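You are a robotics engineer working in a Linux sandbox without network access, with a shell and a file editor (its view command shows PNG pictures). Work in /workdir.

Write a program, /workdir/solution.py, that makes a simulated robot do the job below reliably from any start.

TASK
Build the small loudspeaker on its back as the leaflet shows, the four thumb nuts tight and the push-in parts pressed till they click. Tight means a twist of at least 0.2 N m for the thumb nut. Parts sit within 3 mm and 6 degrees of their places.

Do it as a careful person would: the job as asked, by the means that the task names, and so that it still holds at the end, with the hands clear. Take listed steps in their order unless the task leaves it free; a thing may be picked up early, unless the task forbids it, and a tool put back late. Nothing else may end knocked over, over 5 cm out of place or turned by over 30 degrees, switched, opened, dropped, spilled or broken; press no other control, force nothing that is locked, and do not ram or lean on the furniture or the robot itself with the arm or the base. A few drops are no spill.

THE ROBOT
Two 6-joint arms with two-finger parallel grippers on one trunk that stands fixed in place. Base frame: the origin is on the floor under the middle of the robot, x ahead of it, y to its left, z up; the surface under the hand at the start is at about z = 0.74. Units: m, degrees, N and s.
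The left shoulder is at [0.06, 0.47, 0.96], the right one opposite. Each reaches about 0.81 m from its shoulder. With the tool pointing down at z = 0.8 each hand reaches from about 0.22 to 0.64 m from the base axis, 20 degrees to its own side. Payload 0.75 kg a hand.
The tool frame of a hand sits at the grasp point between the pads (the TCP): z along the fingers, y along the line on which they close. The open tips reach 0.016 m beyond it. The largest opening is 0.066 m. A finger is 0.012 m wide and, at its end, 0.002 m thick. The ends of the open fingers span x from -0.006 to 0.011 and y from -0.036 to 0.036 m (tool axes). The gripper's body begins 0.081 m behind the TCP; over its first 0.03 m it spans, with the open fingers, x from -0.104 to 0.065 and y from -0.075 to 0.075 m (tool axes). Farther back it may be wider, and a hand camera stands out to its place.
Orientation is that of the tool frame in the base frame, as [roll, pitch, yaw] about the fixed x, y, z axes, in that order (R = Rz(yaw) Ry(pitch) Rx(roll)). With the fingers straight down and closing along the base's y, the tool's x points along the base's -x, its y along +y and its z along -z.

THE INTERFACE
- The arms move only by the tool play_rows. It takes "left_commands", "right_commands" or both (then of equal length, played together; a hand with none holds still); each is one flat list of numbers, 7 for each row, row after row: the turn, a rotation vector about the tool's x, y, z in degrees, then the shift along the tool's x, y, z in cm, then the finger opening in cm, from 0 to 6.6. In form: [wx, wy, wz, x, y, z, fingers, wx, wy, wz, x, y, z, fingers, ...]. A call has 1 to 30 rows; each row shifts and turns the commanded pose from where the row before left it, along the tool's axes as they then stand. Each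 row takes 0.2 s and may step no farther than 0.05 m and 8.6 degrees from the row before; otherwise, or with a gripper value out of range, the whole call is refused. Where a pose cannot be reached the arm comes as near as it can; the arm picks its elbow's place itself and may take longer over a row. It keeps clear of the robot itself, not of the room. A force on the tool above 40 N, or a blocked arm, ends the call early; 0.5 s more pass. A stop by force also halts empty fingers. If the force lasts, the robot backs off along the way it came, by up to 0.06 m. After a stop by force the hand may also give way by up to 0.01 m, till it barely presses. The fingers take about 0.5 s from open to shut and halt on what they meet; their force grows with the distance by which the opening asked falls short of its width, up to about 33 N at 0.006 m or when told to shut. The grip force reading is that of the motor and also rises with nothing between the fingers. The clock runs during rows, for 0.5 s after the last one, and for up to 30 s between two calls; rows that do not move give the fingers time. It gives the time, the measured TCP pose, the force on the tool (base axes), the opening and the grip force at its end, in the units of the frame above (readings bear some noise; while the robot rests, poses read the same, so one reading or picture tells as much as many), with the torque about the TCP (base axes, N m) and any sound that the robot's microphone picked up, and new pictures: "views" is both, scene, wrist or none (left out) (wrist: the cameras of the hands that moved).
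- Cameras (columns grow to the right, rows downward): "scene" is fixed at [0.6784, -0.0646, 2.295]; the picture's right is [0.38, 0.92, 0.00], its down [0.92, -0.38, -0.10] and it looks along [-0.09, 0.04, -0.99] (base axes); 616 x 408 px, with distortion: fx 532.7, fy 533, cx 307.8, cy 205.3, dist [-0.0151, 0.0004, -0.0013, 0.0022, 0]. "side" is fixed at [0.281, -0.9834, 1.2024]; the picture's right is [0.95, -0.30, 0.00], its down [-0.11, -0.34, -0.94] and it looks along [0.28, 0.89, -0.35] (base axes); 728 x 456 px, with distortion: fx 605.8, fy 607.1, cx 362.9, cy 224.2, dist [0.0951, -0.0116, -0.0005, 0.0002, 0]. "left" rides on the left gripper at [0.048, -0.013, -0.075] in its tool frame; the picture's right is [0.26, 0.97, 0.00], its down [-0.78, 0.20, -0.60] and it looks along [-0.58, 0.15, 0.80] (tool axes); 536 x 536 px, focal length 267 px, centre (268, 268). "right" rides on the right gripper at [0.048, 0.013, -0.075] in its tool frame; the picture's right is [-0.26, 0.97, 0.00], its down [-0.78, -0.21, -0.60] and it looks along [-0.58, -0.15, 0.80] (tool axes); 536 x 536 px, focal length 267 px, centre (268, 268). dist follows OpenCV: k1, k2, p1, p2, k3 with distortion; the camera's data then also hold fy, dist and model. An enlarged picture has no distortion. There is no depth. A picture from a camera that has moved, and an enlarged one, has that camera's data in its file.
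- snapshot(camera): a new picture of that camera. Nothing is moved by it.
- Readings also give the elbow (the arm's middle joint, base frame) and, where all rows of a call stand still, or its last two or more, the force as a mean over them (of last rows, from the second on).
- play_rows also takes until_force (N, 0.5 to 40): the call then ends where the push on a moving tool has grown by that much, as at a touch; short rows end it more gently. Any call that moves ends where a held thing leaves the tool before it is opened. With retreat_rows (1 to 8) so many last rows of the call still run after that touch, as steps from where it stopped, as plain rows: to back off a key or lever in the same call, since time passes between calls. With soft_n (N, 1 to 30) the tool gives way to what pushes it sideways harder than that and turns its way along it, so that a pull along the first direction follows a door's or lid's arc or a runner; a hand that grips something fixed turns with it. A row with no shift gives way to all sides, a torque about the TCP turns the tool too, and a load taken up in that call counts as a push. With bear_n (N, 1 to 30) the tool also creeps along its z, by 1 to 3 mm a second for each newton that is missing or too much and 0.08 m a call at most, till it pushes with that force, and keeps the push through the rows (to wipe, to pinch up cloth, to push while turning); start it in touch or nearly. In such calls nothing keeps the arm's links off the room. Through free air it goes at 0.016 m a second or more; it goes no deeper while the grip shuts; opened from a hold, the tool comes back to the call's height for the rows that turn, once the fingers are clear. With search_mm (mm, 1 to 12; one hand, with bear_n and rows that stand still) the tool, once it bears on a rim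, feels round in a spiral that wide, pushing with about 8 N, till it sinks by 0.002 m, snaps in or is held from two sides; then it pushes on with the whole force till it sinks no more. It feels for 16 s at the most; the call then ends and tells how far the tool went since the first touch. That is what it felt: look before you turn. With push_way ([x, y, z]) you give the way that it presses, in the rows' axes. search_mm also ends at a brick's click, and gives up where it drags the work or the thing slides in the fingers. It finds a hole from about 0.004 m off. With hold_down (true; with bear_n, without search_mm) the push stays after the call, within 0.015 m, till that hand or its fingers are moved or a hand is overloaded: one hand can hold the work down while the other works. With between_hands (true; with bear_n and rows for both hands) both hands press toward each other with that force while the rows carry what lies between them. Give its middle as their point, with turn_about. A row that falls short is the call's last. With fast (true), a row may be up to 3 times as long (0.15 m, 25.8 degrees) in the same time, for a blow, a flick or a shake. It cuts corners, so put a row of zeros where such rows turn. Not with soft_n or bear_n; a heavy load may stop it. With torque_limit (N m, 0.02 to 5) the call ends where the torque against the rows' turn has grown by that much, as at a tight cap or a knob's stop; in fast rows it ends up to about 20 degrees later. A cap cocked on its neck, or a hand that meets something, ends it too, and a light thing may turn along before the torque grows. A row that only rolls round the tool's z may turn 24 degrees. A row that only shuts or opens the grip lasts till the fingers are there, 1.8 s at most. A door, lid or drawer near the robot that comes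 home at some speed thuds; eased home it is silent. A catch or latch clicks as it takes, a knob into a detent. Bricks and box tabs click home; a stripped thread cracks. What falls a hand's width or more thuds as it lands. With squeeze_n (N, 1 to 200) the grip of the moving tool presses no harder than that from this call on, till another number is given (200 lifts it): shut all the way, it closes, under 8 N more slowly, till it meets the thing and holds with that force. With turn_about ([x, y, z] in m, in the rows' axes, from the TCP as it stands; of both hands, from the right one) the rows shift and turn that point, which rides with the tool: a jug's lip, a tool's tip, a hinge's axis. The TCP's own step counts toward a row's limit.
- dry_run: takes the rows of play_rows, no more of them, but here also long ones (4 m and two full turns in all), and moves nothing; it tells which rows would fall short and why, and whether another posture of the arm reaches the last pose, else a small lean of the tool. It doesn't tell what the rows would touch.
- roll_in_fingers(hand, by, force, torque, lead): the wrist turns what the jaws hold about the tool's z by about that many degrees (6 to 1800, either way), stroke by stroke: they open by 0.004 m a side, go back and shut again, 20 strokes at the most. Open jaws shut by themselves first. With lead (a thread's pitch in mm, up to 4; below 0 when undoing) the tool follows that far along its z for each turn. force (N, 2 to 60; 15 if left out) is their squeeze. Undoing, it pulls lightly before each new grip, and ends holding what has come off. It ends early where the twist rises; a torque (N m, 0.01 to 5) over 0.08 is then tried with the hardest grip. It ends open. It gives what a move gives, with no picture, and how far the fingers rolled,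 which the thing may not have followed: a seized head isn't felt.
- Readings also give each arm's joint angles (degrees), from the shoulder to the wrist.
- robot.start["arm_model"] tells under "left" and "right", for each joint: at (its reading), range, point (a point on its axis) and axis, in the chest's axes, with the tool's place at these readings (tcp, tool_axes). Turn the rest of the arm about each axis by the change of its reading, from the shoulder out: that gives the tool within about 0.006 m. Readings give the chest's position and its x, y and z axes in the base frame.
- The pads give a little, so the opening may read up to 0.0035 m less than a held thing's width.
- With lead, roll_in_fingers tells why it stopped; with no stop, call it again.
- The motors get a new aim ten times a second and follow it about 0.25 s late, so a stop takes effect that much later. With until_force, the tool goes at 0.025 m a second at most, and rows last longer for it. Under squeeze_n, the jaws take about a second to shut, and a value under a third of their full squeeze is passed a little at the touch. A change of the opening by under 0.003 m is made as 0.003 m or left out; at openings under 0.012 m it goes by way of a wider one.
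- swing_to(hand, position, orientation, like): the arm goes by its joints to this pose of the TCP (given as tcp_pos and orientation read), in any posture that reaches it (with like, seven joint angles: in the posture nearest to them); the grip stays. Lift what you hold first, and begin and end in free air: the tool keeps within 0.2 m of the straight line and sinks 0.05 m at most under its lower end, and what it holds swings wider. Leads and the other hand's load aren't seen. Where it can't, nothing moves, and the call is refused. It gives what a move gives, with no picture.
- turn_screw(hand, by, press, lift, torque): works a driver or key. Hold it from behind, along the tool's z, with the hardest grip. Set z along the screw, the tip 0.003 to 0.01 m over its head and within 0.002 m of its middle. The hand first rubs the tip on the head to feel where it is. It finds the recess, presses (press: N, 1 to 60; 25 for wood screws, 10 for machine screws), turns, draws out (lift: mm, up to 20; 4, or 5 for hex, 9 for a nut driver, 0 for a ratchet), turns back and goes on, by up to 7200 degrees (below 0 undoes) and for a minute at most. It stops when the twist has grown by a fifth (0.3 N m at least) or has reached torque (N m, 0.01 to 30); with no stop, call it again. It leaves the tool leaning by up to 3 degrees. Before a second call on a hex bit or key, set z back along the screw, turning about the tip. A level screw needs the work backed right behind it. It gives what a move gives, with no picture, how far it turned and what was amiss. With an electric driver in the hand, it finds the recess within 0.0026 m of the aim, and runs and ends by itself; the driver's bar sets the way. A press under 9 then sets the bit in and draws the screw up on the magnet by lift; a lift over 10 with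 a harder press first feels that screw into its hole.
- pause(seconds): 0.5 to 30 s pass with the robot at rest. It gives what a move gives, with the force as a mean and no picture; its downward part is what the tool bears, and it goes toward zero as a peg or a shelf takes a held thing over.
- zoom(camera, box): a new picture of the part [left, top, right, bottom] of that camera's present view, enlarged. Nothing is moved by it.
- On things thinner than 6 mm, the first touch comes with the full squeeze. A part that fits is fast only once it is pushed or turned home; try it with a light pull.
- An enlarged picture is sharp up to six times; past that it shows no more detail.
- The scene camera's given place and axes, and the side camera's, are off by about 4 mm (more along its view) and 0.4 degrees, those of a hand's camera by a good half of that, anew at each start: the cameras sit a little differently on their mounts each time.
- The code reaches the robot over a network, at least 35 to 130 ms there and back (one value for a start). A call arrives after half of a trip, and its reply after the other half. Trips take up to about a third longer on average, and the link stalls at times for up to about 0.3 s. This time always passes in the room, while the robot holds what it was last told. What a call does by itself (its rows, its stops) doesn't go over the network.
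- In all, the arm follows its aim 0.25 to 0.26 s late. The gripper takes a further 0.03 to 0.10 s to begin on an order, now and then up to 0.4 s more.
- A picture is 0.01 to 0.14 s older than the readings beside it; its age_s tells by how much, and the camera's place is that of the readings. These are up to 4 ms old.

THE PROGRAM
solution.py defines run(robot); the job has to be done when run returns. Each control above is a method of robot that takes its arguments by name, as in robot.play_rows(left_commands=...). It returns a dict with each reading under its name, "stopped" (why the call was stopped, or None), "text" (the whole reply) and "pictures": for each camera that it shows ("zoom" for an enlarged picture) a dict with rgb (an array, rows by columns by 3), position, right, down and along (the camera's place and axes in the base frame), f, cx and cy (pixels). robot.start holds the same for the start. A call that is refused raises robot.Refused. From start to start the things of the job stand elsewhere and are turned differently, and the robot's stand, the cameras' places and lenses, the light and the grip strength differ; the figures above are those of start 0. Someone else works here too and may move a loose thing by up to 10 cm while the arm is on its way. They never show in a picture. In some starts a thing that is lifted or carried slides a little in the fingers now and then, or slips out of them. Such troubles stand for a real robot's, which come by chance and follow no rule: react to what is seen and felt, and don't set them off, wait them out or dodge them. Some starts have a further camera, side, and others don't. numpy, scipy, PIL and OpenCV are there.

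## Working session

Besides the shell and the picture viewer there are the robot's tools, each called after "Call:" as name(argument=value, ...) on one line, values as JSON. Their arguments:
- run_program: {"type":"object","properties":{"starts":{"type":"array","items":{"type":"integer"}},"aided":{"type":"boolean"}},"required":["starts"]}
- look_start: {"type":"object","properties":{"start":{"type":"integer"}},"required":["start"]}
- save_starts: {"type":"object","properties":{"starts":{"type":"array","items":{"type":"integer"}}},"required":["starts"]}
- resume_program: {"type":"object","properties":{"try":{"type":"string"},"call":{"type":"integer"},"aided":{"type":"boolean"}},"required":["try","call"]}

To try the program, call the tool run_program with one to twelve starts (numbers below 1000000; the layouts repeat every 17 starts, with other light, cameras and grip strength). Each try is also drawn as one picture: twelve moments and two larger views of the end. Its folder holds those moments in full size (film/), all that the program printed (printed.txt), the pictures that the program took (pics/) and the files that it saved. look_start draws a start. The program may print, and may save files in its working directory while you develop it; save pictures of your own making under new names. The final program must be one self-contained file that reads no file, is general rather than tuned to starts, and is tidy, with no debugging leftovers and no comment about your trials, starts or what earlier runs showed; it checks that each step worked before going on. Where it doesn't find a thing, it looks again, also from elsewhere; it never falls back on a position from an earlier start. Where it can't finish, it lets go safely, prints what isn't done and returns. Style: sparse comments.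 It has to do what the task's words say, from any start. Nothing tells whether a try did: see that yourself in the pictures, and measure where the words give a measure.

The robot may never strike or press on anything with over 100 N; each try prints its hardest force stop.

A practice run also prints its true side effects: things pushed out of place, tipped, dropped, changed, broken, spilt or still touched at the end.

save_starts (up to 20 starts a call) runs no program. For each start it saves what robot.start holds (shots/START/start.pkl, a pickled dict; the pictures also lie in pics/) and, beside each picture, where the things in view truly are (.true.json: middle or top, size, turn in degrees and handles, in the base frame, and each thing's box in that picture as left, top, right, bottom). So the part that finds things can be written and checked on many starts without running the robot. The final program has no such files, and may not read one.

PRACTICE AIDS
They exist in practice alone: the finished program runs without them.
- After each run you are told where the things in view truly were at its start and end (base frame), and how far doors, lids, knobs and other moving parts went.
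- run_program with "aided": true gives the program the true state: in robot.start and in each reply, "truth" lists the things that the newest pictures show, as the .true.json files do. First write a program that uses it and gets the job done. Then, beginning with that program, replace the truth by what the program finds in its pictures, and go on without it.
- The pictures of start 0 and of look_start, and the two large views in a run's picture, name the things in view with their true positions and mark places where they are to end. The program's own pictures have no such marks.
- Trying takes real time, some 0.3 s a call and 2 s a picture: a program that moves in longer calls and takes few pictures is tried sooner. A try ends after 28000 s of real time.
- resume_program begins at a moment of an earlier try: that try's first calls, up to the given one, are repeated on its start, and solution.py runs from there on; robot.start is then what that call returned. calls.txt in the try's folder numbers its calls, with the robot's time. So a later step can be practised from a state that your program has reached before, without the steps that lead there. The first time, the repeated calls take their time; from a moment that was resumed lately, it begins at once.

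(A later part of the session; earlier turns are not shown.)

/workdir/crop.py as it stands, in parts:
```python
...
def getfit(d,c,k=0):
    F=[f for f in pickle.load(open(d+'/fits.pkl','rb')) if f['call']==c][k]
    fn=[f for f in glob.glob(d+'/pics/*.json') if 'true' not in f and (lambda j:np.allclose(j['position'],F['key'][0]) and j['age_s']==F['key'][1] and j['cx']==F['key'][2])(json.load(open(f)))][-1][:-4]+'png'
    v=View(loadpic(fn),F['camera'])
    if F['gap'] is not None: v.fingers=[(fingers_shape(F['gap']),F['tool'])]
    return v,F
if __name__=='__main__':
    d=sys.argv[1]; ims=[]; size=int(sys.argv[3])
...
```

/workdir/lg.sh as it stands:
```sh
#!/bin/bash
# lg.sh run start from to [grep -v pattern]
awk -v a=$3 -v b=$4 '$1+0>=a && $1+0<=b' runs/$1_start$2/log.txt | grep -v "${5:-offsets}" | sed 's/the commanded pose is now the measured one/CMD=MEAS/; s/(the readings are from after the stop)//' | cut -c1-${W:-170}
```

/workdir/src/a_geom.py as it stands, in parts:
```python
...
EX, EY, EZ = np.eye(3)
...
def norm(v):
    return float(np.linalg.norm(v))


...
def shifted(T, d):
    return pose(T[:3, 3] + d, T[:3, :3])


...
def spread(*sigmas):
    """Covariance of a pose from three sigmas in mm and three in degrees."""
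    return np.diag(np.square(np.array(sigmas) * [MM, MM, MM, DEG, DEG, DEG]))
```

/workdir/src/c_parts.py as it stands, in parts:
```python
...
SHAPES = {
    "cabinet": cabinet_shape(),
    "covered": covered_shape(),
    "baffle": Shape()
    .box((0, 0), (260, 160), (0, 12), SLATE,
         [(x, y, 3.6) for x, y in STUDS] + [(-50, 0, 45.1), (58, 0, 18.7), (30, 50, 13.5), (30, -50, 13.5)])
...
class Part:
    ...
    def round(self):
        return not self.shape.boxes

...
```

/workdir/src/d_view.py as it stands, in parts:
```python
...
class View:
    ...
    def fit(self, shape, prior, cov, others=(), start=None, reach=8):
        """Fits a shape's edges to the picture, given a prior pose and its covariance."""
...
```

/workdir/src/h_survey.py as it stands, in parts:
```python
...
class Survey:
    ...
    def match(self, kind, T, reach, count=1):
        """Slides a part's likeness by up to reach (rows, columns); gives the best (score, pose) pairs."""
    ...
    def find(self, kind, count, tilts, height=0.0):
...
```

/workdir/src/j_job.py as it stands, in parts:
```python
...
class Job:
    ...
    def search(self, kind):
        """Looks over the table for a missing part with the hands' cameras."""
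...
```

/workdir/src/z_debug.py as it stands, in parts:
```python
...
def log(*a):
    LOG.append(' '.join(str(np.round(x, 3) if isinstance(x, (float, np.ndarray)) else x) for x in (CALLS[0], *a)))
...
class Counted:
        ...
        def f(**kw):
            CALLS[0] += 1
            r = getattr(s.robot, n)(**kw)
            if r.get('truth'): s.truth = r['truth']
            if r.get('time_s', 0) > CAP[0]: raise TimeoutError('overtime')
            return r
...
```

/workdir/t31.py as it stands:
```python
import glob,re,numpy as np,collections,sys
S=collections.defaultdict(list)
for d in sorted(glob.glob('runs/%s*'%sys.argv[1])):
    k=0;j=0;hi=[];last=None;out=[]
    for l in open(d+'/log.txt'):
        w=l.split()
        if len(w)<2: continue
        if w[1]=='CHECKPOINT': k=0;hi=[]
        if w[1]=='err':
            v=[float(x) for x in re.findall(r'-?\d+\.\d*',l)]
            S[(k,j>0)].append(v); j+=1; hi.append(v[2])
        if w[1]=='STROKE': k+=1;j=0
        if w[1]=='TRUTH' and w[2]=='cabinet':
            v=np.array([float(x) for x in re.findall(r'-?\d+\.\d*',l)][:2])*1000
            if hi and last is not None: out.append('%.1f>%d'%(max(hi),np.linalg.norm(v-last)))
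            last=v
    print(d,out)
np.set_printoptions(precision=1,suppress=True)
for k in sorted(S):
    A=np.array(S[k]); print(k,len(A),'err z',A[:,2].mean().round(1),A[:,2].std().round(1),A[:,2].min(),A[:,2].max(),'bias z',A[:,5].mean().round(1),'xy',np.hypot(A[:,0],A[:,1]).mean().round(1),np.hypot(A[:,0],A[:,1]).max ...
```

```bash
cd /workdir; python3 t31.py 033; cat > t43.py <<'E'
import glob,re,numpy as np,sys
rows=[]
for d in sorted(glob.glob('runs/%s*'%sys.argv[1])):
    L=open(d+'/log.txt').read().splitlines(); calls={}
    for l in L:
        m=re.match(r'(\d+) call (\w) \S+ \[\s*(\S+)\s+(\S+)\s+([^\]]+)\]',l)
        if m: calls[int(m[1])]=(m[2],np.array([float(m[k]) for k in (3,4,5)]))
    k=0; out=[]
    for l in L:
        w=l.split()
        if len(w)<2: continue
        if w[1]=='CHECKPOINT':
            if out: print(d[14:],side,'r%.0f'%r,' '.join(out))
            out=[]
        if w[1]=='err':
            v=[float(x) for x in re.findall(r'-?\d+\.\d*',l)]; c=int(w[0]); side,p=calls[c]; r=np.linalg.norm(p[:2]-(60,470 if side=='l' else -470))
            out.append('e%+.0f(b%+.0f)'%(v[2],v[5]))
        if w[1]=='STROKE':
            c=int(w[0]); out.append('[%+.0f]'%(calls[c][1][2]-calls[c-1][1][2]))
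E
python3 t43.py 033 | cut -c1-200
```

```text
runs/033_start100 ['0.6>1', '7.2>2', '3.6>1', '2.9>6']
runs/033_start101 ['1.6>1', '4.7>1', '5.7>1', '3.3>1']
runs/033_start85 ['-0.1>1', '5.0>1', '3.4>1', '3.6>2']
runs/033_start86 []
runs/033_start87 ['1.3>2', '8.2>4', '3.0>1', '5.8>6']
runs/033_start88 ['1.0>1', '7.5>3', '4.1>1', '3.3>2']
runs/033_start89 ['1.7>3', '7.5>3', '4.3>1', '4.3>2']
runs/033_start90 ['1.5>3', '5.0>1', '4.3>2', '5.2>2']
runs/033_start94 ['7.3>0', '3.0>2', '3.9>2', '5.6>2']
runs/033_start96 ['0.1>13', '7.0>0', '4.5>84', '5.3>2']
runs/033_start98 ['1.4>1', '7.4>12', '3.6>0', '5.4>2']
runs/033_start99 ['1.5>1', '1.9>1', '1.2>2', '3.6>1']
(0, False) 44 err z 3.4 2.9 -4.82 8.15 bias z 0.0 xy 1.0 3.2
(0, True) 34 err z 2.4 1.9 -3.511 5.075 bias z 3.8 xy 2.3 4.3
(1, False) 44 err z 0.3 2.0 -4.489 7.179 bias z 2.4 xy 1.3 3.8
(1, True) 6 err z 0.4 3.6 -4.881 4.924 bias z 3.3 xy 1.5 3.1
(2, False) 44 err z -0.7 0.9 -2.289 1.902 bias z 2.7 xy 0.9 1.9
(3, False) 44 err z -1.3 1.4 -5.805 2.812 bias z 2.5 xy 0.9 2.4
(3, True) 4 err z -3.8 1.4 -5.607 -1.92 bias z -1.3 xy 1.9 2.4
(4, False) 44 err z -1.7 0.9 -4.049 0.923 bias z 2.1 xy 0.7 1.7
(5, False) 44 err z -3.9 2.2 -7.839 0.416 bias z 1.6 xy 2.0 3.3
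(5, True) 54 err z -4.1 1.1 -6.01 -1.03 bias z 0.2 xy 1.6 2.9
(6, False) 44 err z -1.8 1.6 -7.449 0.604 bias z -1.1 xy 1.3 3.9
(6, True) 6 err z -4.3 1.1 -5.41 -2.029 bias z -0.5 xy 1.2 1.8
(7, False) 44 err z -0.8 1.1 -2.676 1.34 bias z -1.9 xy 0.8 1.9
(8, False) 44 err z 0.2 1.2 -1.644 3.51 bias z -2.0 xy 0.8 2.1
(9, False) 2 err z 0.3 0.1 0.116 0.4 bias z 1.0 xy 0.3 0.3
(10, False) 1 err z 1.0 0.0 1.014 1.014 bias z 5.7 xy 0.4 0.4
(11, False) 1 err z 0.8 0.0 0.815 0.815 bias z 6.2 xy 0.8 0.8
(12, False) 1 err z -1.2 0.0 -1.186 -1.186 bias z 6.7 xy 0.4 0.4
(13, False) 1 err z 3.1 0.0 3.116 3.116 bias z 6.3 xy 0.8 0.8
(14, False) 1 err z -2.5 0.0 -2.481 -2.481 bias z 7.9 xy 1.1 1.1
(15, False) 1 err z 3.6 0.0 3.614 3.614 bias z 7.1 xy 1.7 1.7
100 l r360 e+1(b+0) [-0] e-0(b+0) [-0] e-1(b+0) [-1] e-2(b-0) [-1] e-1(b-1) [+0] e-1(b-1) [-1] e-1(b-2) [-1] e-1(b-2) [-0] e-0(b-2) [-0]
100 r r517 e+7(b+0) e+4(b+4) e+3(b+5) [+1] e+0(b+7) [+0] e-1(b+7) [+1] e-3(b+7) [+1] e-3(b+6) [+0] e-7(b+5) e-5(b+3) e-5(b+1) e-4(b-0) e-3(b-1) [-0] e+1(b-2) [-0] e+1(b-2) [-0] e+1(b-2) [-0]
100 l r442 e+4(b+0) [+0] e+2(b+2) [+0] e-0(b+3) [+1] e-3(b+3) [-0] e-4(b+2) [-2] e-4(b+1) [-0] e-4(b-0) [-1] e-3(b-1) [+0] e-1(b-2) [+0]
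100 r r447 e+3(b+0) [-1] e+2(b+1) [-0] e+0(b+3) [-0] e-1(b+3) [-1] e-1(b+2) [-0] e-5(b+2) e-5(b+1) e-2(b-1) [-1] e-0(b-2) [-1] e+1(b-2) [-0] e+2(b-1) [+0]
101 l r344 e+2(b+0) [-0] e-1(b+1) [-0] e-1(b+1) [-1] e-1(b+0) [-1] e-1(b-0) [+0] e-2(b-0) [-1] e-2(b-1) [-1] e-2(b-2) [-0] e-0(b-2) [+0]
101 r r493 e+5(b+0) e+4(b+2) e+2(b+4) [+1] e-1(b+5) [-0] e-1(b+5) [+0] e-2(b+5) [-1] e-2(b+4) [-1] e-6(b+4) e-5(b+2) e-5(b+0) e-3(b-1) e-3(b-2) [-1] e-3(b-3) [-1] e+1(b-4) [-0] e+2(b-3) [-0]
101 l r433 e+6(b+0) e+4(b+3) e+1(b+5) [+1] e-2(b+5) [+0] e-2(b+4) [-0] e-0(b+4) [+1] e-3(b+4) [-1] e-5(b+3) e-5(b+1) e-4(b-0) [-1] e-2(b-2) [-1] e-1(b-2) [-0] e-1(b-3) [+0]
101 r r447 e+3(b+0) [-2] e+3(b+1) [+1] e-1(b+3) [-1] e-1(b+3) [-0] e-2(b+3) [-1] e-5(b+2) e-4(b+1) e-1(b-1) [-0] e-1(b-1) [-0] e-1(b-2) [-0] e-1(b-2) [+0]
85 l r351 e-0(b+0) [-0] e-1(b-0) [-1] e-1(b-0) [-0] e-3(b-1) [-1] e-2(b-1) [-1] e-1(b-2) [-0] e-0(b-2) [-1] e-0(b-2) [+0] e-0(b-2) [-0]
85 r r500 e+5(b+0) e+4(b+2) e+1(b+4) [+1] e-2(b+5) [-1] e-1(b+4) [-1] e-1(b+4) [-1] e-2(b+4) [-2] e-6(b+3) e-4(b+1) e-4(b+0) [-0] e-3(b-1) [-1] e-2(b-2) [-1] e+0(b-3) [-0]
85 l r429 e+3(b+0) [+1] e+1(b+2) [-0] e-0(b+2) [-1] e-2(b+2) [-2] e-1(b+1) [-0] e-4(b+1) [-1] e-2(b-0) [-0] e-2(b-1) [-0] e-2(b-1) [-0]
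85 r r437 e+4(b+0) [-0] e+0(b+2) [+0] e-0(b+2) [-0] e-1(b+2) [-1] e-2(b+1) [-1] e-5(b+1) e-5(b-1) e-4(b-2) [-1] e-1(b-3) [-1] e+1(b-3) [-0] e+1(b-3) [-0]
87 l r345 e-5(b+0) e-4(b-1) e-2(b-2) [-1] e-1(b-3) [-1] e-0(b-3) [-1] e+0(b-4) [-1] e+1(b-3) [-1] e-0(b-3) [-1] e+0(b-3) [-1] e+1(b-3) [-0] e+1(b-2) [+0]
87 r r522 e+8(b+0) e+4(b+4) e+4(b+6) [+8] e+7(b+0) e+5(b+4) e+2(b+6) [+0] e-2(b+7) [+0] e-2(b+7) [+0] e-4(b+6) [-2] e-2(b+5) [-2] e-7(b+4) e-5(b+2) e-5(b+0) e-5(b-1) e-2(b-3) [-1] e-2(b-3) [-0] e+1(b-
87 l r415 e+3(b+0) [-1] e+2(b+2) [+0] e-1(b+2) [-0] e-1(b+2) [-0] e-2(b+2) [-1] e-3(b+1) [-1] e-3(b+0) [-1] e-2(b-0) [-0] e-1(b-1) [-0]
87 r r444 e+6(b+0) e+4(b+3) e+2(b+5) [+1] e-2(b+6) [-0] e-2(b+5) [-0] e-3(b+5) [-0] e-2(b+4) [-0] e-6(b+3) e-6(b+1) e-5(b-0) e-3(b-2) e-2(b-3) [-1] e-1(b-3) [-1] e+0(b-4) [-1] e+2(b-4) [-0]
88 l r357 e-3(b+0) [-1] e-2(b-1) [-1] e-2(b-2) [-1] e-1(b-2) [-1] e-1(b-2) [-1] e-0(b-3) [-0] e+0(b-3) [-0] e+0(b-3) [-1] e+1(b-2) [-0]
88 r r509 e+8(b+0) e+4(b+4) e+2(b+6) [+1] e-0(b+7) [+0] e-2(b+7) [-0] e-1(b+6) [-1] e-0(b+6) [-0] e-6(b+5) e-5(b+3) e-4(b+2) [-1] e-2(b+1) [-0] e-2(b+0) [-0] e-1(b-0) [+0]
88 l r442 e+4(b+0) [+1] e+1(b+2) [-1] e-0(b+3) [-0] e-1(b+3) [+0] e-1(b+2) [+0] e-5(b+2) e-4(b+1) e-4(b-1) [-1] e-3(b-2) [-0] e-1(b-3) [+0] e-0(b-3) [+0]
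88 r r445 e+3(b+0) [-0] e+1(b+2) [-0] e+0(b+2) [+0] e-1(b+2) [-1] e-2(b+2) [-1] e-4(b+1) [-0] e-4(b+0) [-1] e-3(b-1) [-1] e-2(b-2) [-0]
89 l r356 e+2(b+0) [+0] e+0(b+1) [-0] e-2(b+1) [-0] e-1(b+0) [-0] e-3(b-0) [-1] e-2(b-1) [-1] e-1(b-1) [-1] e-1(b-2) [-0] e+0(b-2) [-0]
89 r r500 e+7(b+0) e+4(b+4) e+0(b+6) [+1] e-2(b+6) [+0] e-1(b+5) [-0] e-0(b+5) [-0] e-1(b+5) [+0] e-5(b+5) e-6(b+3) e-6(b+2) e-5(b-0) e-3(b-2) [-1] e-0(b-2) [-1] e-0(b-3) [-1] e+2(b-3) [+0]
89 l r438 e+4(b+0) [-0] e+1(b+2) [-1] e+0(b+3) [+0] e+0(b+3) [+0] e-2(b+3) [-0] e-5(b+2) e-4(b+1) e-4(b-1) [-2] e-1(b-2) [-1] e-1(b-2) [-0] e-0(b-3) [-0]
89 r r437 e+4(b+0) [+0] e+1(b+2) [+0] e-0(b+3) [-0] e-1(b+3) [-1] e-1(b+2) [-1] e-4(b+2) [-1] e-3(b+1) [-0] e-2(b-0) [-0] e-2(b-1) [-1]
90 l r355 e+2(b+0) [+1] e-2(b+1) [-1] e-1(b+0) [-1] e-1(b-0) [-1] e-2(b-1) [-1] e-2(b-1) [-0] e-1(b-2) [-1] e-1(b-2) [-0] e-0(b-2) [+0]
90 r r504 e+5(b+0) e+5(b+3) e+1(b+5) [-1] e-1(b+5) [-0] e-1(b+5) [+2] e-3(b+5) [-0] e-1(b+4) [+0] e-8(b+4) e-6(b+2) e-5(b-0) e-4(b-2) e-3(b-3) [-1] e-1(b-4) [-1] e+1(b-4) [+0] e+1(b-4) [+0]
90 l r427 e+4(b+0) [+0] e+1(b+2) [-0] e-1(b+3) [-0] e+0(b+2) [+0] e-3(b+2) [-1] e-5(b+2) e-4(b+0) e-4(b-1) [-1] e-2(b-2) [-1] e-1(b-3) [+0] e-0(b-3) [-0]
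90 r r441 e+5(b+0) e+4(b+3) e+2(b+5) [+2] e-4(b+6) e-3(b+4) e-0(b+3) [+0] e-2(b+3) [+2] e-6(b+3) e-6(b+1) e-5(b-1) e-3(b-2) e-2(b-3) [-1] e-1(b-4) [-1] e+0(b-4) [-0] e+0(b-4) [-1] e+1(b-4) [-0] e+2(b-
94 r r486 e+7(b+0) e+3(b+4) e+1(b+5) [-1] e+0(b+5) [+0] e-2(b+5) [-1] e-2(b+5) [-2] e-1(b+4) [+0] e-8(b+4) e-5(b+2) e-3(b-0) [-1] e-2(b-1) [-1] e-1(b-2) [+0] e-1(b-2) [-0]
94 l r386 e+3(b+0) [+0] e+1(b+1) [+1] e-1(b+2) [-1] e-1(b+2) [-0] e-2(b+1) [-1] e-3(b+1) [-0] e-2(b-0) [-1] e-2(b-1) [-1] e-1(b-1) [+0]
94 r r415 e+4(b+0) [+0] e+1(b+2) [-0] e-1(b+2) [-1] e-2(b+2) [-0] e-2(b+2) [-1] e-4(b+1) [-1] e-3(b-0) [-1] e-1(b-1) [-0] e-1(b-1) [-0]
94 l r463 e+6(b+0) e+5(b+3) e+1(b+5) [+0] e+0(b+6) [+2] e-1(b+6) [-0] e-2(b+5) [-0] e-1(b+5) [-0] e-6(b+4) e-5(b+3) e-3(b+1) [-0] e-3(b+0) [-1] e-1(b-1) [-0] e-1(b-1) [-0]
96 l r343 e-0(b+0) [+1] e-1(b-0) [-1] e-1(b-0) [-0] e-2(b-1) [-1] e-2(b-1) [-1] e-1(b-2) [-0] e-1(b-2) [-0] e-1(b-2) [-0] e+0(b-3) [-0]
96 r r522 e+7(b+0) e+5(b+4) e+1(b+6) [+0] e-1(b+7) [+1] e-1(b+6) [-1] e-0(b+6) [+0] e-1(b+6) [+0] e-8(b+6) e-5(b+3) e-4(b+2) [-1] e-2(b+1) [-1] e-2(b+0) [-0] e-0(b-0) [-0]
96 l r568 e-2(b+0) [-0] e+5(b-0) e-5(b+2) e+4(b+0) [-0] e+1(b+2) [-1] e+3(b+3) [-1] e-1(b+4) [-1] e+0(b+4) [-0] e-1(b+4) [-0] e+1(b+4) [-0] e+4(b+4) [+2] e+0(b+6) [+0] e+1(b+6) [-2] e+1(b+6) [-0] e-1(
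96 r r477 e+5(b+0) e+4(b+3) e+2(b+5) [+0] e-1(b+5) [-1] e-1(b+5) [-0] e-3(b+5) [-2] e-1(b+4) [-1] e-5(b+4) e-5(b+2) e-4(b+1) [-1] e-1(b-1) [-0] e-1(b-1) [-0] e-1(b-1) [-0]
98 l r331 e+1(b+0) [+0] e-1(b+0) [-0] e-2(b+0) [+0] e-1(b-0) [-0] e-1(b-1) [+0] e-1(b-1) [-1] e-1(b-1) [-1] e+1(b-2) [-0] e+1(b-1) [+0]
98 r r536 e+7(b+0) e+5(b+4) e+1(b+6) [+8] e+3(b+0) [+0] e+0(b+2) [-0] e+3(b+2) [+5] e-3(b+3) [-1] e+0(b+2) [-0] e-7(b+2) e-4(b-0) e-4(b-1) [-1] e-2(b-3) [-0] e-1(b-3) [-0] e+0(b-4) [-1]
98 l r401 e+4(b+0) [+0] e+1(b+2) [-0] e-1(b+2) [-1] e-1(b+2) [+0] e-2(b+2) [+0] e-4(b+1) [-1] e-4(b-0) [-0] e-2(b-1) [-0] e-0(b-2) [-1]
98 r r462 e+5(b+0) e+4(b+3) e+1(b+5) [-0] e-0(b+5) [-0] e-2(b+5) [-1] e-1(b+5) [-0] e-3(b+4) [-1] e-6(b+3) e-6(b+1) e-5(b-0) e-3(b-2) e-2(b-3) [-0] e-1(b-3) [-1] e-0(b-4) [-0] e+3(b-4) [+0]
99 l r361 e+2(b+0) [-1] e+0(b+1) [-1] e-0(b+1) [+0] e-2(b+1) [-0] e-2(b+0) [-1] e-3(b-0) [-0] e-2(b-1) [-1] e-1(b-2) [-0] e+0(b-2) [-0]
99 r r492 e+2(b+0) [-1] e+2(b+1) [-0] e+2(b+2) [-0] e-2(b+3) [-2] e-1(b+2) [-1] e-5(b+2) e-4(b+0) e-3(b-1) [-1] e-1(b-2) [-0] e-0(b-2) [-0] e+0(b-2) [+0]
99 l r442 e-2(b+0) [-1] e-1(b-1) [-2] e+1(b-1) [-0] e-1(b-0) [-2] e-1(b-1) [-1] e-4(b-1) [-1] e-2(b-2) [-1] e+0(b-3) [-0] e+1(b-2) [-0]
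99 r r430 e+4(b+0) [-1] e+3(b+2) [-1] e+1(b+3) [+0] e-1(b+3) [+0] e-2(b+3) [-0] e-6(b+3) e-5(b+1) e-4(b-1) [-1] e-1(b-2) [-0] e-0(b-2) [-0] e+0(b-2) [-0]
```

```bash
cd /workdir; W=150 ./lg.sh 033 88 275 310 "offsets\|cand\|found\|descend miss\|rise\|hold\|TROUBLE\|fit"
```

```text
275 call r 455.5 [362.5 -65.3 852. ] 25.8 [2.3, 2.6, 4.4] -0.05 -153.0
276 MISS nut [-1.4 -0.9 -0.0] [-0.3 0.1 -0.0]
276 TRUTH nut [0.365, -0.068, 0.843] -28.0 3 [0.835, 0.851]
277 call r 456.8 [362.3 -65.1 845.7] 25.8 [3.4, 7.0, 12.9] 0.0 -153.1
277 FED nut 5.648
278 call r 460.6 [364.2 -66.6 840.7] 24.3 [8.4, 10.8, 7.2] 0.03 156.4
279 MISS nut [-1.8 -0.1 4.1] [-1.0 3.4 50.2]
279 TRUTH nut [0.366, -0.068, 0.836] 8.0 0 [0.829, 0.843]
280 call r 465.8 [361.6 -67.  839.7] 40.3 [7.3, 9.0, -3.8] 0.0 -156.4
280 err [0.937 0.48  7.531] bias [0. 0. 0.]
281 call r 467.3 [361.5 -66.8 843. ] 40.3 [-2.5, -3.9, -5.3] -0.01 -97.3
281 err [1.049 3.232 4.169] bias [0.469 0.24  3.765]
282 call r 468.9 [362.4 -65.  845.7] 40.3 [2.6, 3.8, -4.1] -0.02 -156.7
282 err [ 0.158 -1.527  1.524] bias [0.993 1.856 5.85 ]
283 call r 473.5 [362.3 -66.2 846.7] 24.3 [6.2, 9.5, -7.1] 0.0 155.9
283 STROKE 314 312.917 False -0.0 24.3
284 call r 477.4 [362.9 -66.4 846.6] 40.3 [10.8, 14.4, -1.9] -0.01 -155.9
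284 err [-0.349 -0.097 -0.072] bias [1.072 1.093 6.612]
285 call r 482.0 [363.  -66.1 846.7] 24.3 [2.7, 5.5, -6.3] 0.03 156.1
285 STROKE 626.917 313.07 False -0.03 24.3
286 call r 486.0 [363.  -65.4 848. ] 40.3 [9.9, 12.6, -1.0] 0.03 -156.2
286 err [-0.441 -1.113 -2.169] bias [0.897 1.044 6.59 ]
287 call r 490.4 [362.4 -66.3 847.6] 24.3 [8.1, 11.5, -1.3] -0.01 156.1
287 STROKE 939.987 313.173 False 0.01 24.3
288 call r 494.3 [362.6 -65.6 846.6] 40.7 [10.0, 12.5, -1.1] 0.0 -155.8
288 err [-0.059 -0.891 -1.457] bias [0.677 0.488 5.939]
289 call r 498.7 [362.8 -66.4 845.6] 24.3 [6.1, 11.2, -5.0] 0.05 155.9
289 STROKE 1253.16 312.871 False -0.05 24.3
290 call r 502.5 [362.9 -67.3 844.8] 40.7 [6.1, 8.7, -2.7] 0.01 -156.0
290 err [-0.358  0.801 -0.353] bias [0.648 0.042 5.502]
291 call r 506.9 [363.2 -67.1 844.6] 24.3 [10.1, 13.3, -2.4] 0.0 156.0
291 STROKE 1566.031 313.09 False -0.0 24.3
292 call r 510.2 [365.8 -61.9 850.2] 40.3 [5.0, 5.2, 1.3] -0.01 -68.8
292 err [-2.241 -0.566 -6.443] bias [0.469 0.443 5.396]
293 call r 511.8 [365.3 -61.8 848.8] 40.3 [-3.7, -4.9, 0.0] 0.03 -11.0
293 err [ 1.139 -0.506 -5.021] bias [-0.652  0.159  3.463]
294 call r 513.4 [364.6 -62.3 847.6] 40.3 [5.0, 6.5, 1.4] -0.05 -68.9
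294 err [-1.063 -0.172 -3.84 ] bias [-0.083 -0.093  1.957]
295 call r 520.0 [368.5 -66.4 846.4] 23.9 [4.1, 3.3, 6.4] 0.06 69.0
295 STROKE 1879.121 138.981 False -0.06 23.9
296 call r 522.6 [364.7 -63.3 845. ] 40.3 [6.9, 6.6, 2.2] -0.01 -69.1
296 err [-1.169  0.816 -1.554] bias [-0.614 -0.179  0.805]
297 call r 529.2 [367.6 -65.9 844.5] 23.9 [4.1, 3.6, 5.7] 0.25 68.0
297 STROKE 2018.102 138.171 False -0.25 23.9
298 call r 531.8 [363.9 -62.2 845.5] 39.9 [4.6, 6.5, 2.9] 0.01 -68.6
298 err [-0.358 -0.262 -2.366] bias [-1.199  0.229  0.339]
299 call r 533.6 [363.8 -61.7 845.2] 23.9 [-0.6, -1.0, -1.2] -0.29 -59.1 stopped in row 4 (right hand): the torque grew by the amount asked; CMD=MEAS
299 STROKE 2156.273 10.894 True 0.29 23.9
300 call r 534.6 [363.9 -61.8 845.3] 40.3 [-0.2, -1.6, -0.1] -0.04 -60.0
301 call r 535.4 [363.5 -61.7 845.3] 40.3 [-4.2, -4.9, -1.0] 0.04 -59.8
302 call r 536.5 [363.4 -61.8 843.9] 40.3 [6.2, 6.7, 1.4] 0.0 -69.6
302 err [ 0.077 -0.689 -0.771] bias [-1.378  0.097 -0.371]
303 call r 539.0 [362.9 -61.8 843.9] 23.9 [-2.3, -1.6, -0.3] -0.28 -53.4 stopped in row 5 (right hand): the torque grew by the amount asked; CMD=MEAS
303 STROKE 2167.167 16.648 True 0.28 23.9
304 call r 539.8 [362.9 -61.8 843.9] 39.9 [0.1, -0.6, -0.1] -0.06 -54.7
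305 call r 541.0 [364.2 -59.9 894.6] 39.9 [-1.0, -0.8, -7.1] -0.03 -56.2
306 SEATED nut 0.882 [-0.8 0.9 0.0] [-0.8 -0.4 -0.0] []
306 TRUTH nut [0.366, -0.07, 0.831] -50.0 0 [0.824, 0.838]
306 TRUTH cabinet [0.305, 0.046, 0.785] -92.0 0 [0.74, 0.831]
306 CHECKPOINT nut
306 RELAY nut left tilt -41.0 pen 0.0 [ 0.525 -0.056  0.74 ] [0.47 0.16 0.74] [0. 0. 1.]
307 call l 542.5 [ 55.7 180.3 986.5] 46.0 [0.8, -3.5, 1.7] 0.02 -3.8
308 call r 544.1 [  62.4 -173.1  982.8] 39.9 [0.9, 11.1, 0.1] 0.03 -0.4
309 call l 546.3 [524.7 -43.8 822.9] 46.0 [-13.4, 16.0, 3.2] 0.0 4.2
310 call l 548.5 [528.9 -45.3 795.6] 46.0 [0.8, -0.1, 4.4] 0.03 5.0
```

```bash
cd /workdir; python3 crop.py runs/033_start90 2 700 380:1 384:1
```

```text
(no output)
```

View /tmp/m.png

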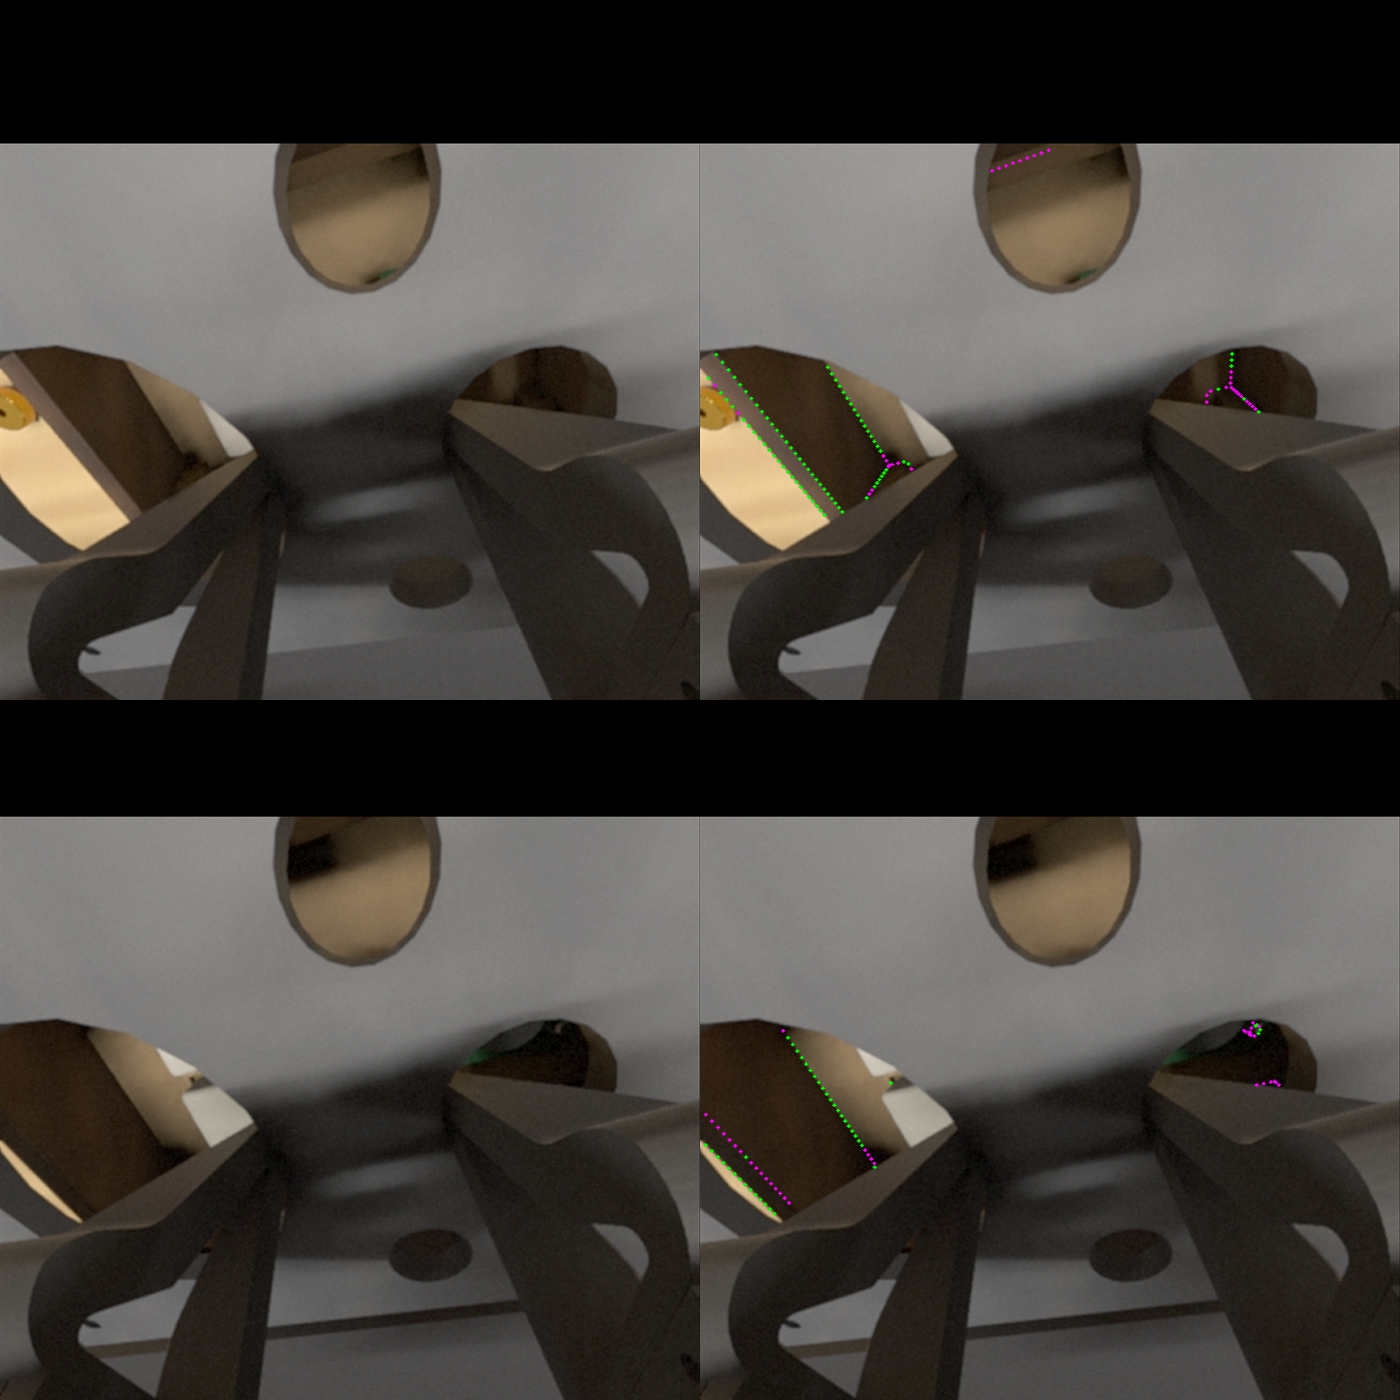

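```bash
cd /workdir; cat > t44.py <<'E'
import glob,re,numpy as np,sys
np.set_printoptions(precision=1,suppress=True)
num=lambda s:np.array([float(x) for x in re.findall(r'-?\d+\.\d*',s)])
for d in sorted(glob.glob('runs/%s*'%sys.argv[1])):
    L=open(d+'/log.txt').read().splitlines(); cab=None; out=[]; fits=[]
    for i,l in enumerate(L):
        if 'TRUTH cabinet' in l: cab=num(l.split('cabinet')[1])
        if re.search(r'fit \d+ cabinet',l): fits.append(l)
        if 'MISS baffle' in l and 'TRUTH baffle' in L[i+1]:
            m=num(l.split('baffle')[1]); t=num(L[i+1].split('baffle')[1]); c=l.split()[0]
            true=(t[:3]-(cab[0],cab[1],0.812+0.027+0.008))*1000
            f=[x for x in fits if x.split()[0]==c]
            out.append('%s err %s q%s'%(c,true-m[:3],re.search(r'q (\S+) n \d+ (\[.*?\])',f[0]).groups() if f else ''))
        if 'FED baffle' in l: break
    print(d[10:]); print('   '+'\n   '.join(out[:2]+out[2:][-1:]))
E
python3 t44.py 033
```

```text
tart100
   208 err [-1.3  0.5  2.5] q('0.59', '[0.8 0.0 0.9]')
   210 err [-0.6 -0.4  1.7] q('0.49', '[0.9 0.3 0.1]')
   212 err [-0.8 -0.3  1.6] q('0.39', '[1.0 -0.5 0.1]')
tart101
   247 err [ 1.8 -1.  -0.2] q('0.48', '[-0.2 1.9 3.2]')
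   249 err [ 1.4 -2.1 -0.4] q('0.57', '[-0.4 2.6 2.2]')
   251 err [ 0.9 -0.8  2.6] q('0.63', '[-0.6 2.2 2.3]')
tart85
   248 err [-0.2 -0.5  2.1] q('0.67', '[0.4 0.0 -0.6]')
   250 err [-0.1 -1.2  2.1] q('0.78', '[-0.2 -0.0 -0.8]')
   260 err [-0.1 -1.9  2.3] q('0.48', '[0.1 0.3 -0.5]')
tart86
   
tart87
   259 err [0.2 1.8 0.9] q('0.69', '[-1.0 -0.6 1.9]')
   261 err [0.3 0.8 2.3] q('0.7', '[-0.8 -1.2 1.6]')
   271 err [0.5 1.6 2.2] q('0.49', '[-0.4 0.1 0.4]')
tart88
   154 err [0.4 2.6 1. ] q('0.61', '[-1.4 -0.8 1.0]')
   156 err [0.3 1.8 1. ] q('0.65', '[0.1 -0.5 0.6]')
   166 err [0.2 1.3 1.3] q('0.74', '[-0.0 -0.4 0.4]')
tart89
   211 err [-1.1  1.7  3.9] q('0.59', '[-0.7 -0.6 -0.7]')
   213 err [-0.7 -0.2  2.3] q('0.66', '[0.5 -0.5 -1.2]')
   217 err [-0.9 -0.5  1.9] q('0.59', '[0.6 -0.2 -0.6]')
tart90
   364 err [-0.3  0.3 -2.9] q('0.54', '[0.7 2.2 4.1]')
   366 err [-0.3 -0.8 -2.1] q('0.56', '[0.3 2.3 3.6]')
   368 err [ 0.3 -0.8 -2.2] q('0.32', '[-0.9 -0.2 0.6]')
tart94
   170 err [-0.5 -0.2  4. ] q('0.7', '[1.1 2.2 0.7]')
   172 err [-1.  -0.3  4. ] q('0.51', '[0.3 0.7 -0.1]')
   182 err [-1.1  0.1  3.6] q('0.18', '[-0.3 0.7 -0.2]')
tart96
   242 err [0.2 0.3 3.5] q('0.79', '[-2.5 1.4 1.5]')
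   244 err [-0.1  0.   3.3] q('0.23', '[-0.4 0.3 0.0]')
   246 err [0.  0.  2.8] q('0.3', '[-0.7 0.9 -0.1]')
tart98
   192 err [ 1.5 -0.4  2.2] q('0.71', '[0.8 0.1 -0.6]')
   194 err [ 1.  -0.6  2.2] q('0.67', '[0.4 0.3 -1.0]')
   202 err [ 0.9 -0.6  2.1] q('0.38', '[0.1 0.1 -0.2]')
tart99
   179 err [-4.4 -1.7  3.3] q('0.67', '[-0.0 1.9 0.8]')
   181 err [-4.2 -1.5  2.8] q('0.5', '[0.0 1.1 -0.2]')
   189 err [-4.3 -1.6  3.8] q('0.42', '[0.1 0.9 0.3]')
```

```bash
cd /workdir; for s in 85 99 100 101 89; do grep -B3 -A1 -h "stopped in row.*\(40 N\|blocked\)\|SWING STOP" runs/033_start$s/log.txt | grep -v "offsets\|fit " | cut -c1-210; echo; done; grep -h REFUSED runs/033*/log.txt | cut -c1-150
```

```text
212 call r 307.8 [462.4  70.4 753.1] 25.6 [-1.8, -2.7, 3.3] 0.21 115.8
212 descend miss [-1.0 -3.0 -6.4] [-0.5 0.5 -0.0] lead [-0.1 -0.3 -0.4 -0.  -0.2  0.1]
213 call r 309.0 [462.4  70.5 747.4] 25.6 [-7.2, -7.4, 7.7] 0.23 115.1
214 call r 309.8 [463.   71.  747.1] 33.3 [-2.6, -3.4, -0.2] -0.2 114.7 stops so far: 1, the hardest at 40 N stopped in row 1 (right hand): the force on the tool passed its limit at 40 N (the readings are from 
215 call r 311.2 [470.3  78.5 805.2] 46.4 [13.5, 12.9, -8.0] -0.18 117.2 stops so far: 1, the hardest at 40 N




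280 REFUSED [ 43.  51. -36.  10.  69.  85.] [  53.   56.  -43.  -10.   69. -118.] [ 0.465 -0.053  0.825] [ 0.449 -0.008  0.818]
403 REFUSED [ 43.  46. -23.  -8. 107.   1.] [ 48.  58. -43.  28.  49. 128.] [ 0.377 -0.214  0.858] [0.459 0.073 0.828]
540 REFUSED [  5.  53. -42. -37.  34.  50.] [ -16.   52.  -34.   39.   95. -117.] [0.781 0.473 0.925] [0.57  0.459 0.863]
239 REFUSED [ 46.  38. -14. -20. 106. 156.] [ 47.  55. -41.  33.  39. -44.] [ 0.373 -0.242  0.892] [0.49  0.085 0.877]
440 REFUSED [  65.   38.  -36.    3.   77. -115.] [  4.  58. -51.   9.  83. 101.] [0.297 0.048 0.952] [ 0.643 -0.4    0.833]
540 REFUSED [  65.   37.  -34.    2.   76. -115.] [  4.  58. -52.  10.  83. 101.] [0.295 0.047 0.955] [ 0.641 -0.399  0.833]
150 REFUSED [   8.   51.  -43.  -17.   57. -144.] [  7.  26.   7.  10.  52. 103.] [ 0.713 -0.433  0.888] [ 0.505 -0.391  0.838]
252 REFUSED [ 52.  51. -33. -54.  56.  93.] [ 47.  56. -38.  43.  39. -64.] [ 0.553 -0.051  0.886] [0.463 0.089 0.843]
61 REFUSED [-21.  55. -49. -36.  55.  60.] [ -47.   54.  -41.   35.   99. -123.] [0.658 0.133 0.914] [0.485 0.178 0.868]
```

```bash
cd /workdir; W=200 ./lg.sh 033 99 203 217 "offsets"; grep -n "hardest at 5" runs/033_start85/log.txt | head -1 | cut -c1-300; c=$(grep "hardest at 5" runs/033_start85/log.txt | head -1 | cut -d' ' -f1); W=220 ./lg.sh 033 85 $((c-5)) $((c+2)) offsets
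```

```text
203 call r 295.3 [ 296.9 -221.6  796.2] 46.0 [-0.2, 1.1, 2.6] -0.07 1.2
203 descend miss [-1.3 -1.2 -1.3] [-0.4 0.3 -0.1] lead [-0.2 -0.2  0.1 -0.1 -0.3 -0.1]
204 fit 94 nut q 0.89 n 64 [0.9 1.8 0.3] [-0.1 0.0 0.0]
205 call r 297.2 [ 298.3 -219.4  758.6] 46.0 [-0.4, -0.8, 6.8] -0.11 0.9
205 descend miss [-0.7 -0.8 0.7] [0.1 0.0 0.2] lead [-0.2 -0.  -0.2 -0.  -0.1  0.1]
206 call r 298.6 [ 297.9 -219.1  758.5] 25.6 [-1.3, 0.6, 9.0] -0.05 0.8
206 GRIP nut gap 25.6 width 26.0
207 call r 299.8 [ 300.4 -216.5  789.2] 25.6 [8.8, 8.3, -7.6] -0.01 0.8
207 rise [2.5 2.6 -2.2] [0.4 -0.4 0.1]
208 fit 95 nut q 0.94 n 98 [-0.2 -0.3 0.6] [-0.3 -0.2 -0.0]
208 hold nut [-4.1 -0.1 15.5] [ 0.654  0.009 -0.756]
209 call r 302.1 [ 300.8 -215.8  922. ] 25.6 [-0.9, -0.7, -7.0] 0.02 0.9
209 rise [-0.5 0.1 -3.7] [-0.2 0.3 0.3]
210 call r 304.8 [465.4  67.8 908.2] 25.6 [-15.1, -15.9, -0.1] 0.17 131.4
211 fit 96 nut q 1.0 n 98 [0.1 -0.3 0.7] [-0.7 0.1 0.0]
211 hold nut [-4.6  0.1 15.1] [ 0.664  0.004 -0.748]
212 call r 307.8 [462.4  70.4 753.1] 25.6 [-1.8, -2.7, 3.3] 0.21 115.8
212 descend miss [-1.0 -3.0 -6.4] [-0.5 0.5 -0.0] lead [-0.1 -0.3 -0.4 -0.  -0.2  0.1]
213 call r 309.0 [462.4  70.5 747.4] 25.6 [-7.2, -7.4, 7.7] 0.23 115.1
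214 call r 309.8 [463.   71.  747.1] 33.3 [-2.6, -3.4, -0.2] -0.2 114.7 stops so far: 1, the hardest at 40 N stopped in row 1 (right hand): the force on the tool passed its limit at 40 N ; CMD=MEAS
215 call r 311.2 [470.3  78.5 805.2] 46.4 [13.5, 12.9, -8.0] -0.18 117.2 stops so far: 1, the hardest at 40 N
215 rise [6.6 7.5 30.6] [1.9 -1.8 0.2]
215 INSTALL nut left [0.469 0.082 0.74 ]
216 call l 312.4 [ 54.  176.2 987.1] 46.0 [-1.3, 1.5, -0.4] 0.01 -0.9 stops so far: 1, the hardest at 40 N
217 call r 313.9 [474.3  82.7 858.7] 46.4 [-1.4, -1.7, -6.3] -0.19 120.3 stops so far: 1, the hardest at 40 N
217 rise [3.2 4.2 27.6] [1.6 -1.4 0.1]
685:285 call r 458.9 [ 269.9 -172.8  754.8] 44.9 [-4.7, -5.6, 7.5] 0.04 105.0 stops so far: 1, the hardest at 50 N stopped in row 1 (right hand): the force on the tool passed its limit at 50 N (the readings are from after the stop); the commanded pose is now the measured one
280 fit 105 nut q 0.95 n 91 [-0.4 0.1 0.6] [0.8 0.3 0.0]
280 hold nut [ 3.9 -0.1 16.4] [-0.015 -0.011 -1.   ]
281 call r 454.3 [ 274.3 -172.5  808.3] 24.2 [-4.9, -8.5, 1.9] -0.02 105.2
282 fit 106 nut q 0.95 n 91 [-0.4 0.1 0.6] [0.7 0.2 -0.0]
282 hold nut [ 3.9 -0.1 16.4] [-0.013 -0.01  -1.   ]
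283 call r 456.4 [ 274.4 -167.7  765.3] 24.2 [0.6, 2.2, 4.2] -0.05 105.1
283 descend miss [-0.2 -1.0 0.2] [-0.1 0.1 0.1] lead [ 0.  -0.1  0.2 -0.4 -0.5  0.4]
284 call r 458.0 [ 274.5 -168.1  754.5] 24.2 [-1.2, -1.5, 22.6] -0.01 105.4
285 call r 458.9 [ 269.9 -172.8  754.8] 44.9 [-4.7, -5.6, 7.5] 0.04 105.0 stops so far: 1, the hardest at 50 N stopped in row 1 (right hand): the force on the tool passed its limit at 50 N ; CMD=MEAS
286 call r 460.2 [ 274.6 -167.4  785.2] 46.2 [-2.5, -1.7, -6.8] 0.09 104.8 stops so far: 1, the hardest at 50 N
286 rise [3.9 5.4 5.4] [1.2 -1.0 0.2]
286 RELAY nut right tilt 35.0 pen 0.0 [ 0.275 -0.157  0.74 ] [0.44  0.055 0.74 ] [-0. -0.  1.]
287 call r 462.1 [ 275.6 -166.5  786.8] 46.2 [-0.6, -1.6, -6.0] 0.05 104.8 stops so far: 1, the hardest at 50 N
```

```bash
cd /workdir; cp -r src src_old5; cat ed.py; cat > t40.py <<'E'
exec(open('crop.py').read().split("if __name__")[0])
cases=[('030_start70',278),('030_start73',484),('030_start73',500),('030_start74',182),('030_start82',295),('033_start87',237),('033_start90',329),('033_start90',342),('033_start90',355),('033_start94',163),('033_start98',154),('033_start98',169),('033_start99',157),('033_start99',172)]
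for d,c in cases:
    v,F=getfit('runs/'+d,c)
    sh=SHAPES['baffle']; cov=spread(6,6,6,5,5,5)+spread(2,2,2,.5,.5,.5); o=[(SHAPES[k],T) for k,T in F['others']]
    f0=v.find(sh,F['prior'],cov,o); out=[]
    for h in (0,.004,.008):
        T=shifted(f0.pose,EZ*h); q=[]
        for k in range(4):
            f=v.fit(sh,F['prior'],cov,o,T,16); T=f.pose; q.append(round(f.quality,2))
        out.append(q)
    g=[round(v.find(sh,shifted(F['prior'],EZ*h),cov,o).quality,2) for h in (.006,.012)]
    print(d,c,'%.2f'%f0.quality,out,g,flush=True)
E
python3 t40.py
```

```text
def sub(f,a,b,n=1):
    s=open(f).read(); assert s.count(a)>=1,(f,a); assert n!=1 or s.count(a)==1,(f,a,s.count(a)); open(f,'w').write(s.replace(a,b))
def between(f,a,b,new):
    s=open(f).read(); i=s.index(a); j=s.index(b,i+1) if b else len(s); open(f,'w').write(s[:i]+new+s[j:])
A,B,C,D,F,G,H,J,Z=['/workdir/src/%s.py'%n for n in('a_geom','b_shape','c_parts','d_view','f_arm','g_plan','h_survey','j_job','z_debug')]
030_start70 278 0.40 [[0.46, 0.78, 0.81, 0.81], [0.8, 0.81, 0.81, 0.81], [0.81, 0.81, 0.81, 0.81]] [0.8, 0.81]
030_start73 484 0.52 [[0.51, 0.58, 0.86, 0.86], [0.86, 0.86, 0.86, 0.86], [0.86, 0.86, 0.86, 0.86]] [0.86, 0.86]
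030_start73 500 0.66 [[0.87, 0.87, 0.88, 0.87], [0.87, 0.87, 0.87, 0.87], [0.87, 0.87, 0.87, 0.87]] [0.87, 0.88]
030_start74 182 0.39 [[0.86, 0.86, 0.87, 0.86], [0.86, 0.87, 0.87, 0.87], [0.86, 0.87, 0.87, 0.86]] [0.52, 0.86]
030_start82 295 0.67 [[0.89, 0.89, 0.89, 0.89], [0.89, 0.89, 0.89, 0.89], [0.89, 0.89, 0.89, 0.89]] [0.89, 0.89]
033_start87 237 0.42 [[0.44, 0.45, 0.44, 0.45], [0.58, 0.86, 0.86, 0.86], [0.67, 0.86, 0.86, 0.86]] [0.45, 0.86]
033_start90 329 0.46 [[0.8, 0.8, 0.8, 0.8], [0.8, 0.8, 0.8, 0.8], [0.8, 0.8, 0.8, 0.8]] [0.8, 0.8]
033_start90 342 0.46 [[0.59, 0.82, 0.82, 0.82], [0.82, 0.82, 0.82, 0.82], [0.82, 0.82, 0.82, 0.82]] [0.82, 0.82]
033_start90 355 0.66 [[0.83, 0.83, 0.83, 0.83], [0.83, 0.83, 0.83, 0.83], [0.83, 0.83, 0.83, 0.83]] [0.83, 0.83]
033_start94 163 0.57 [[0.89, 0.89, 0.89, 0.89], [0.89, 0.89, 0.89, 0.89], [0.89, 0.89, 0.89, 0.89]] [0.89, 0.89]
033_start98 154 0.75 [[0.75, 0.75, 0.75, 0.76], [0.75, 0.75, 0.75, 0.75], [0.75, 0.75, 0.75, 0.75]] [0.76, 0.76]
033_start98 169 0.48 [[0.8, 0.8, 0.8, 0.8], [0.8, 0.8, 0.8, 0.79], [0.8, 0.8, 0.8, 0.8]] [0.8, 0.8]
033_start99 157 0.31 [[0.31, 0.34, 0.9, 0.9], [0.32, 0.9, 0.9, 0.9], [0.32, 0.35, 0.9, 0.9]] [0.19, 0.19]
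033_start99 172 0.70 [[0.88, 0.88, 0.88, 0.88], [0.88, 0.88, 0.88, 0.88], [0.88, 0.88, 0.88, 0.88]] [0.88, 0.88]
```

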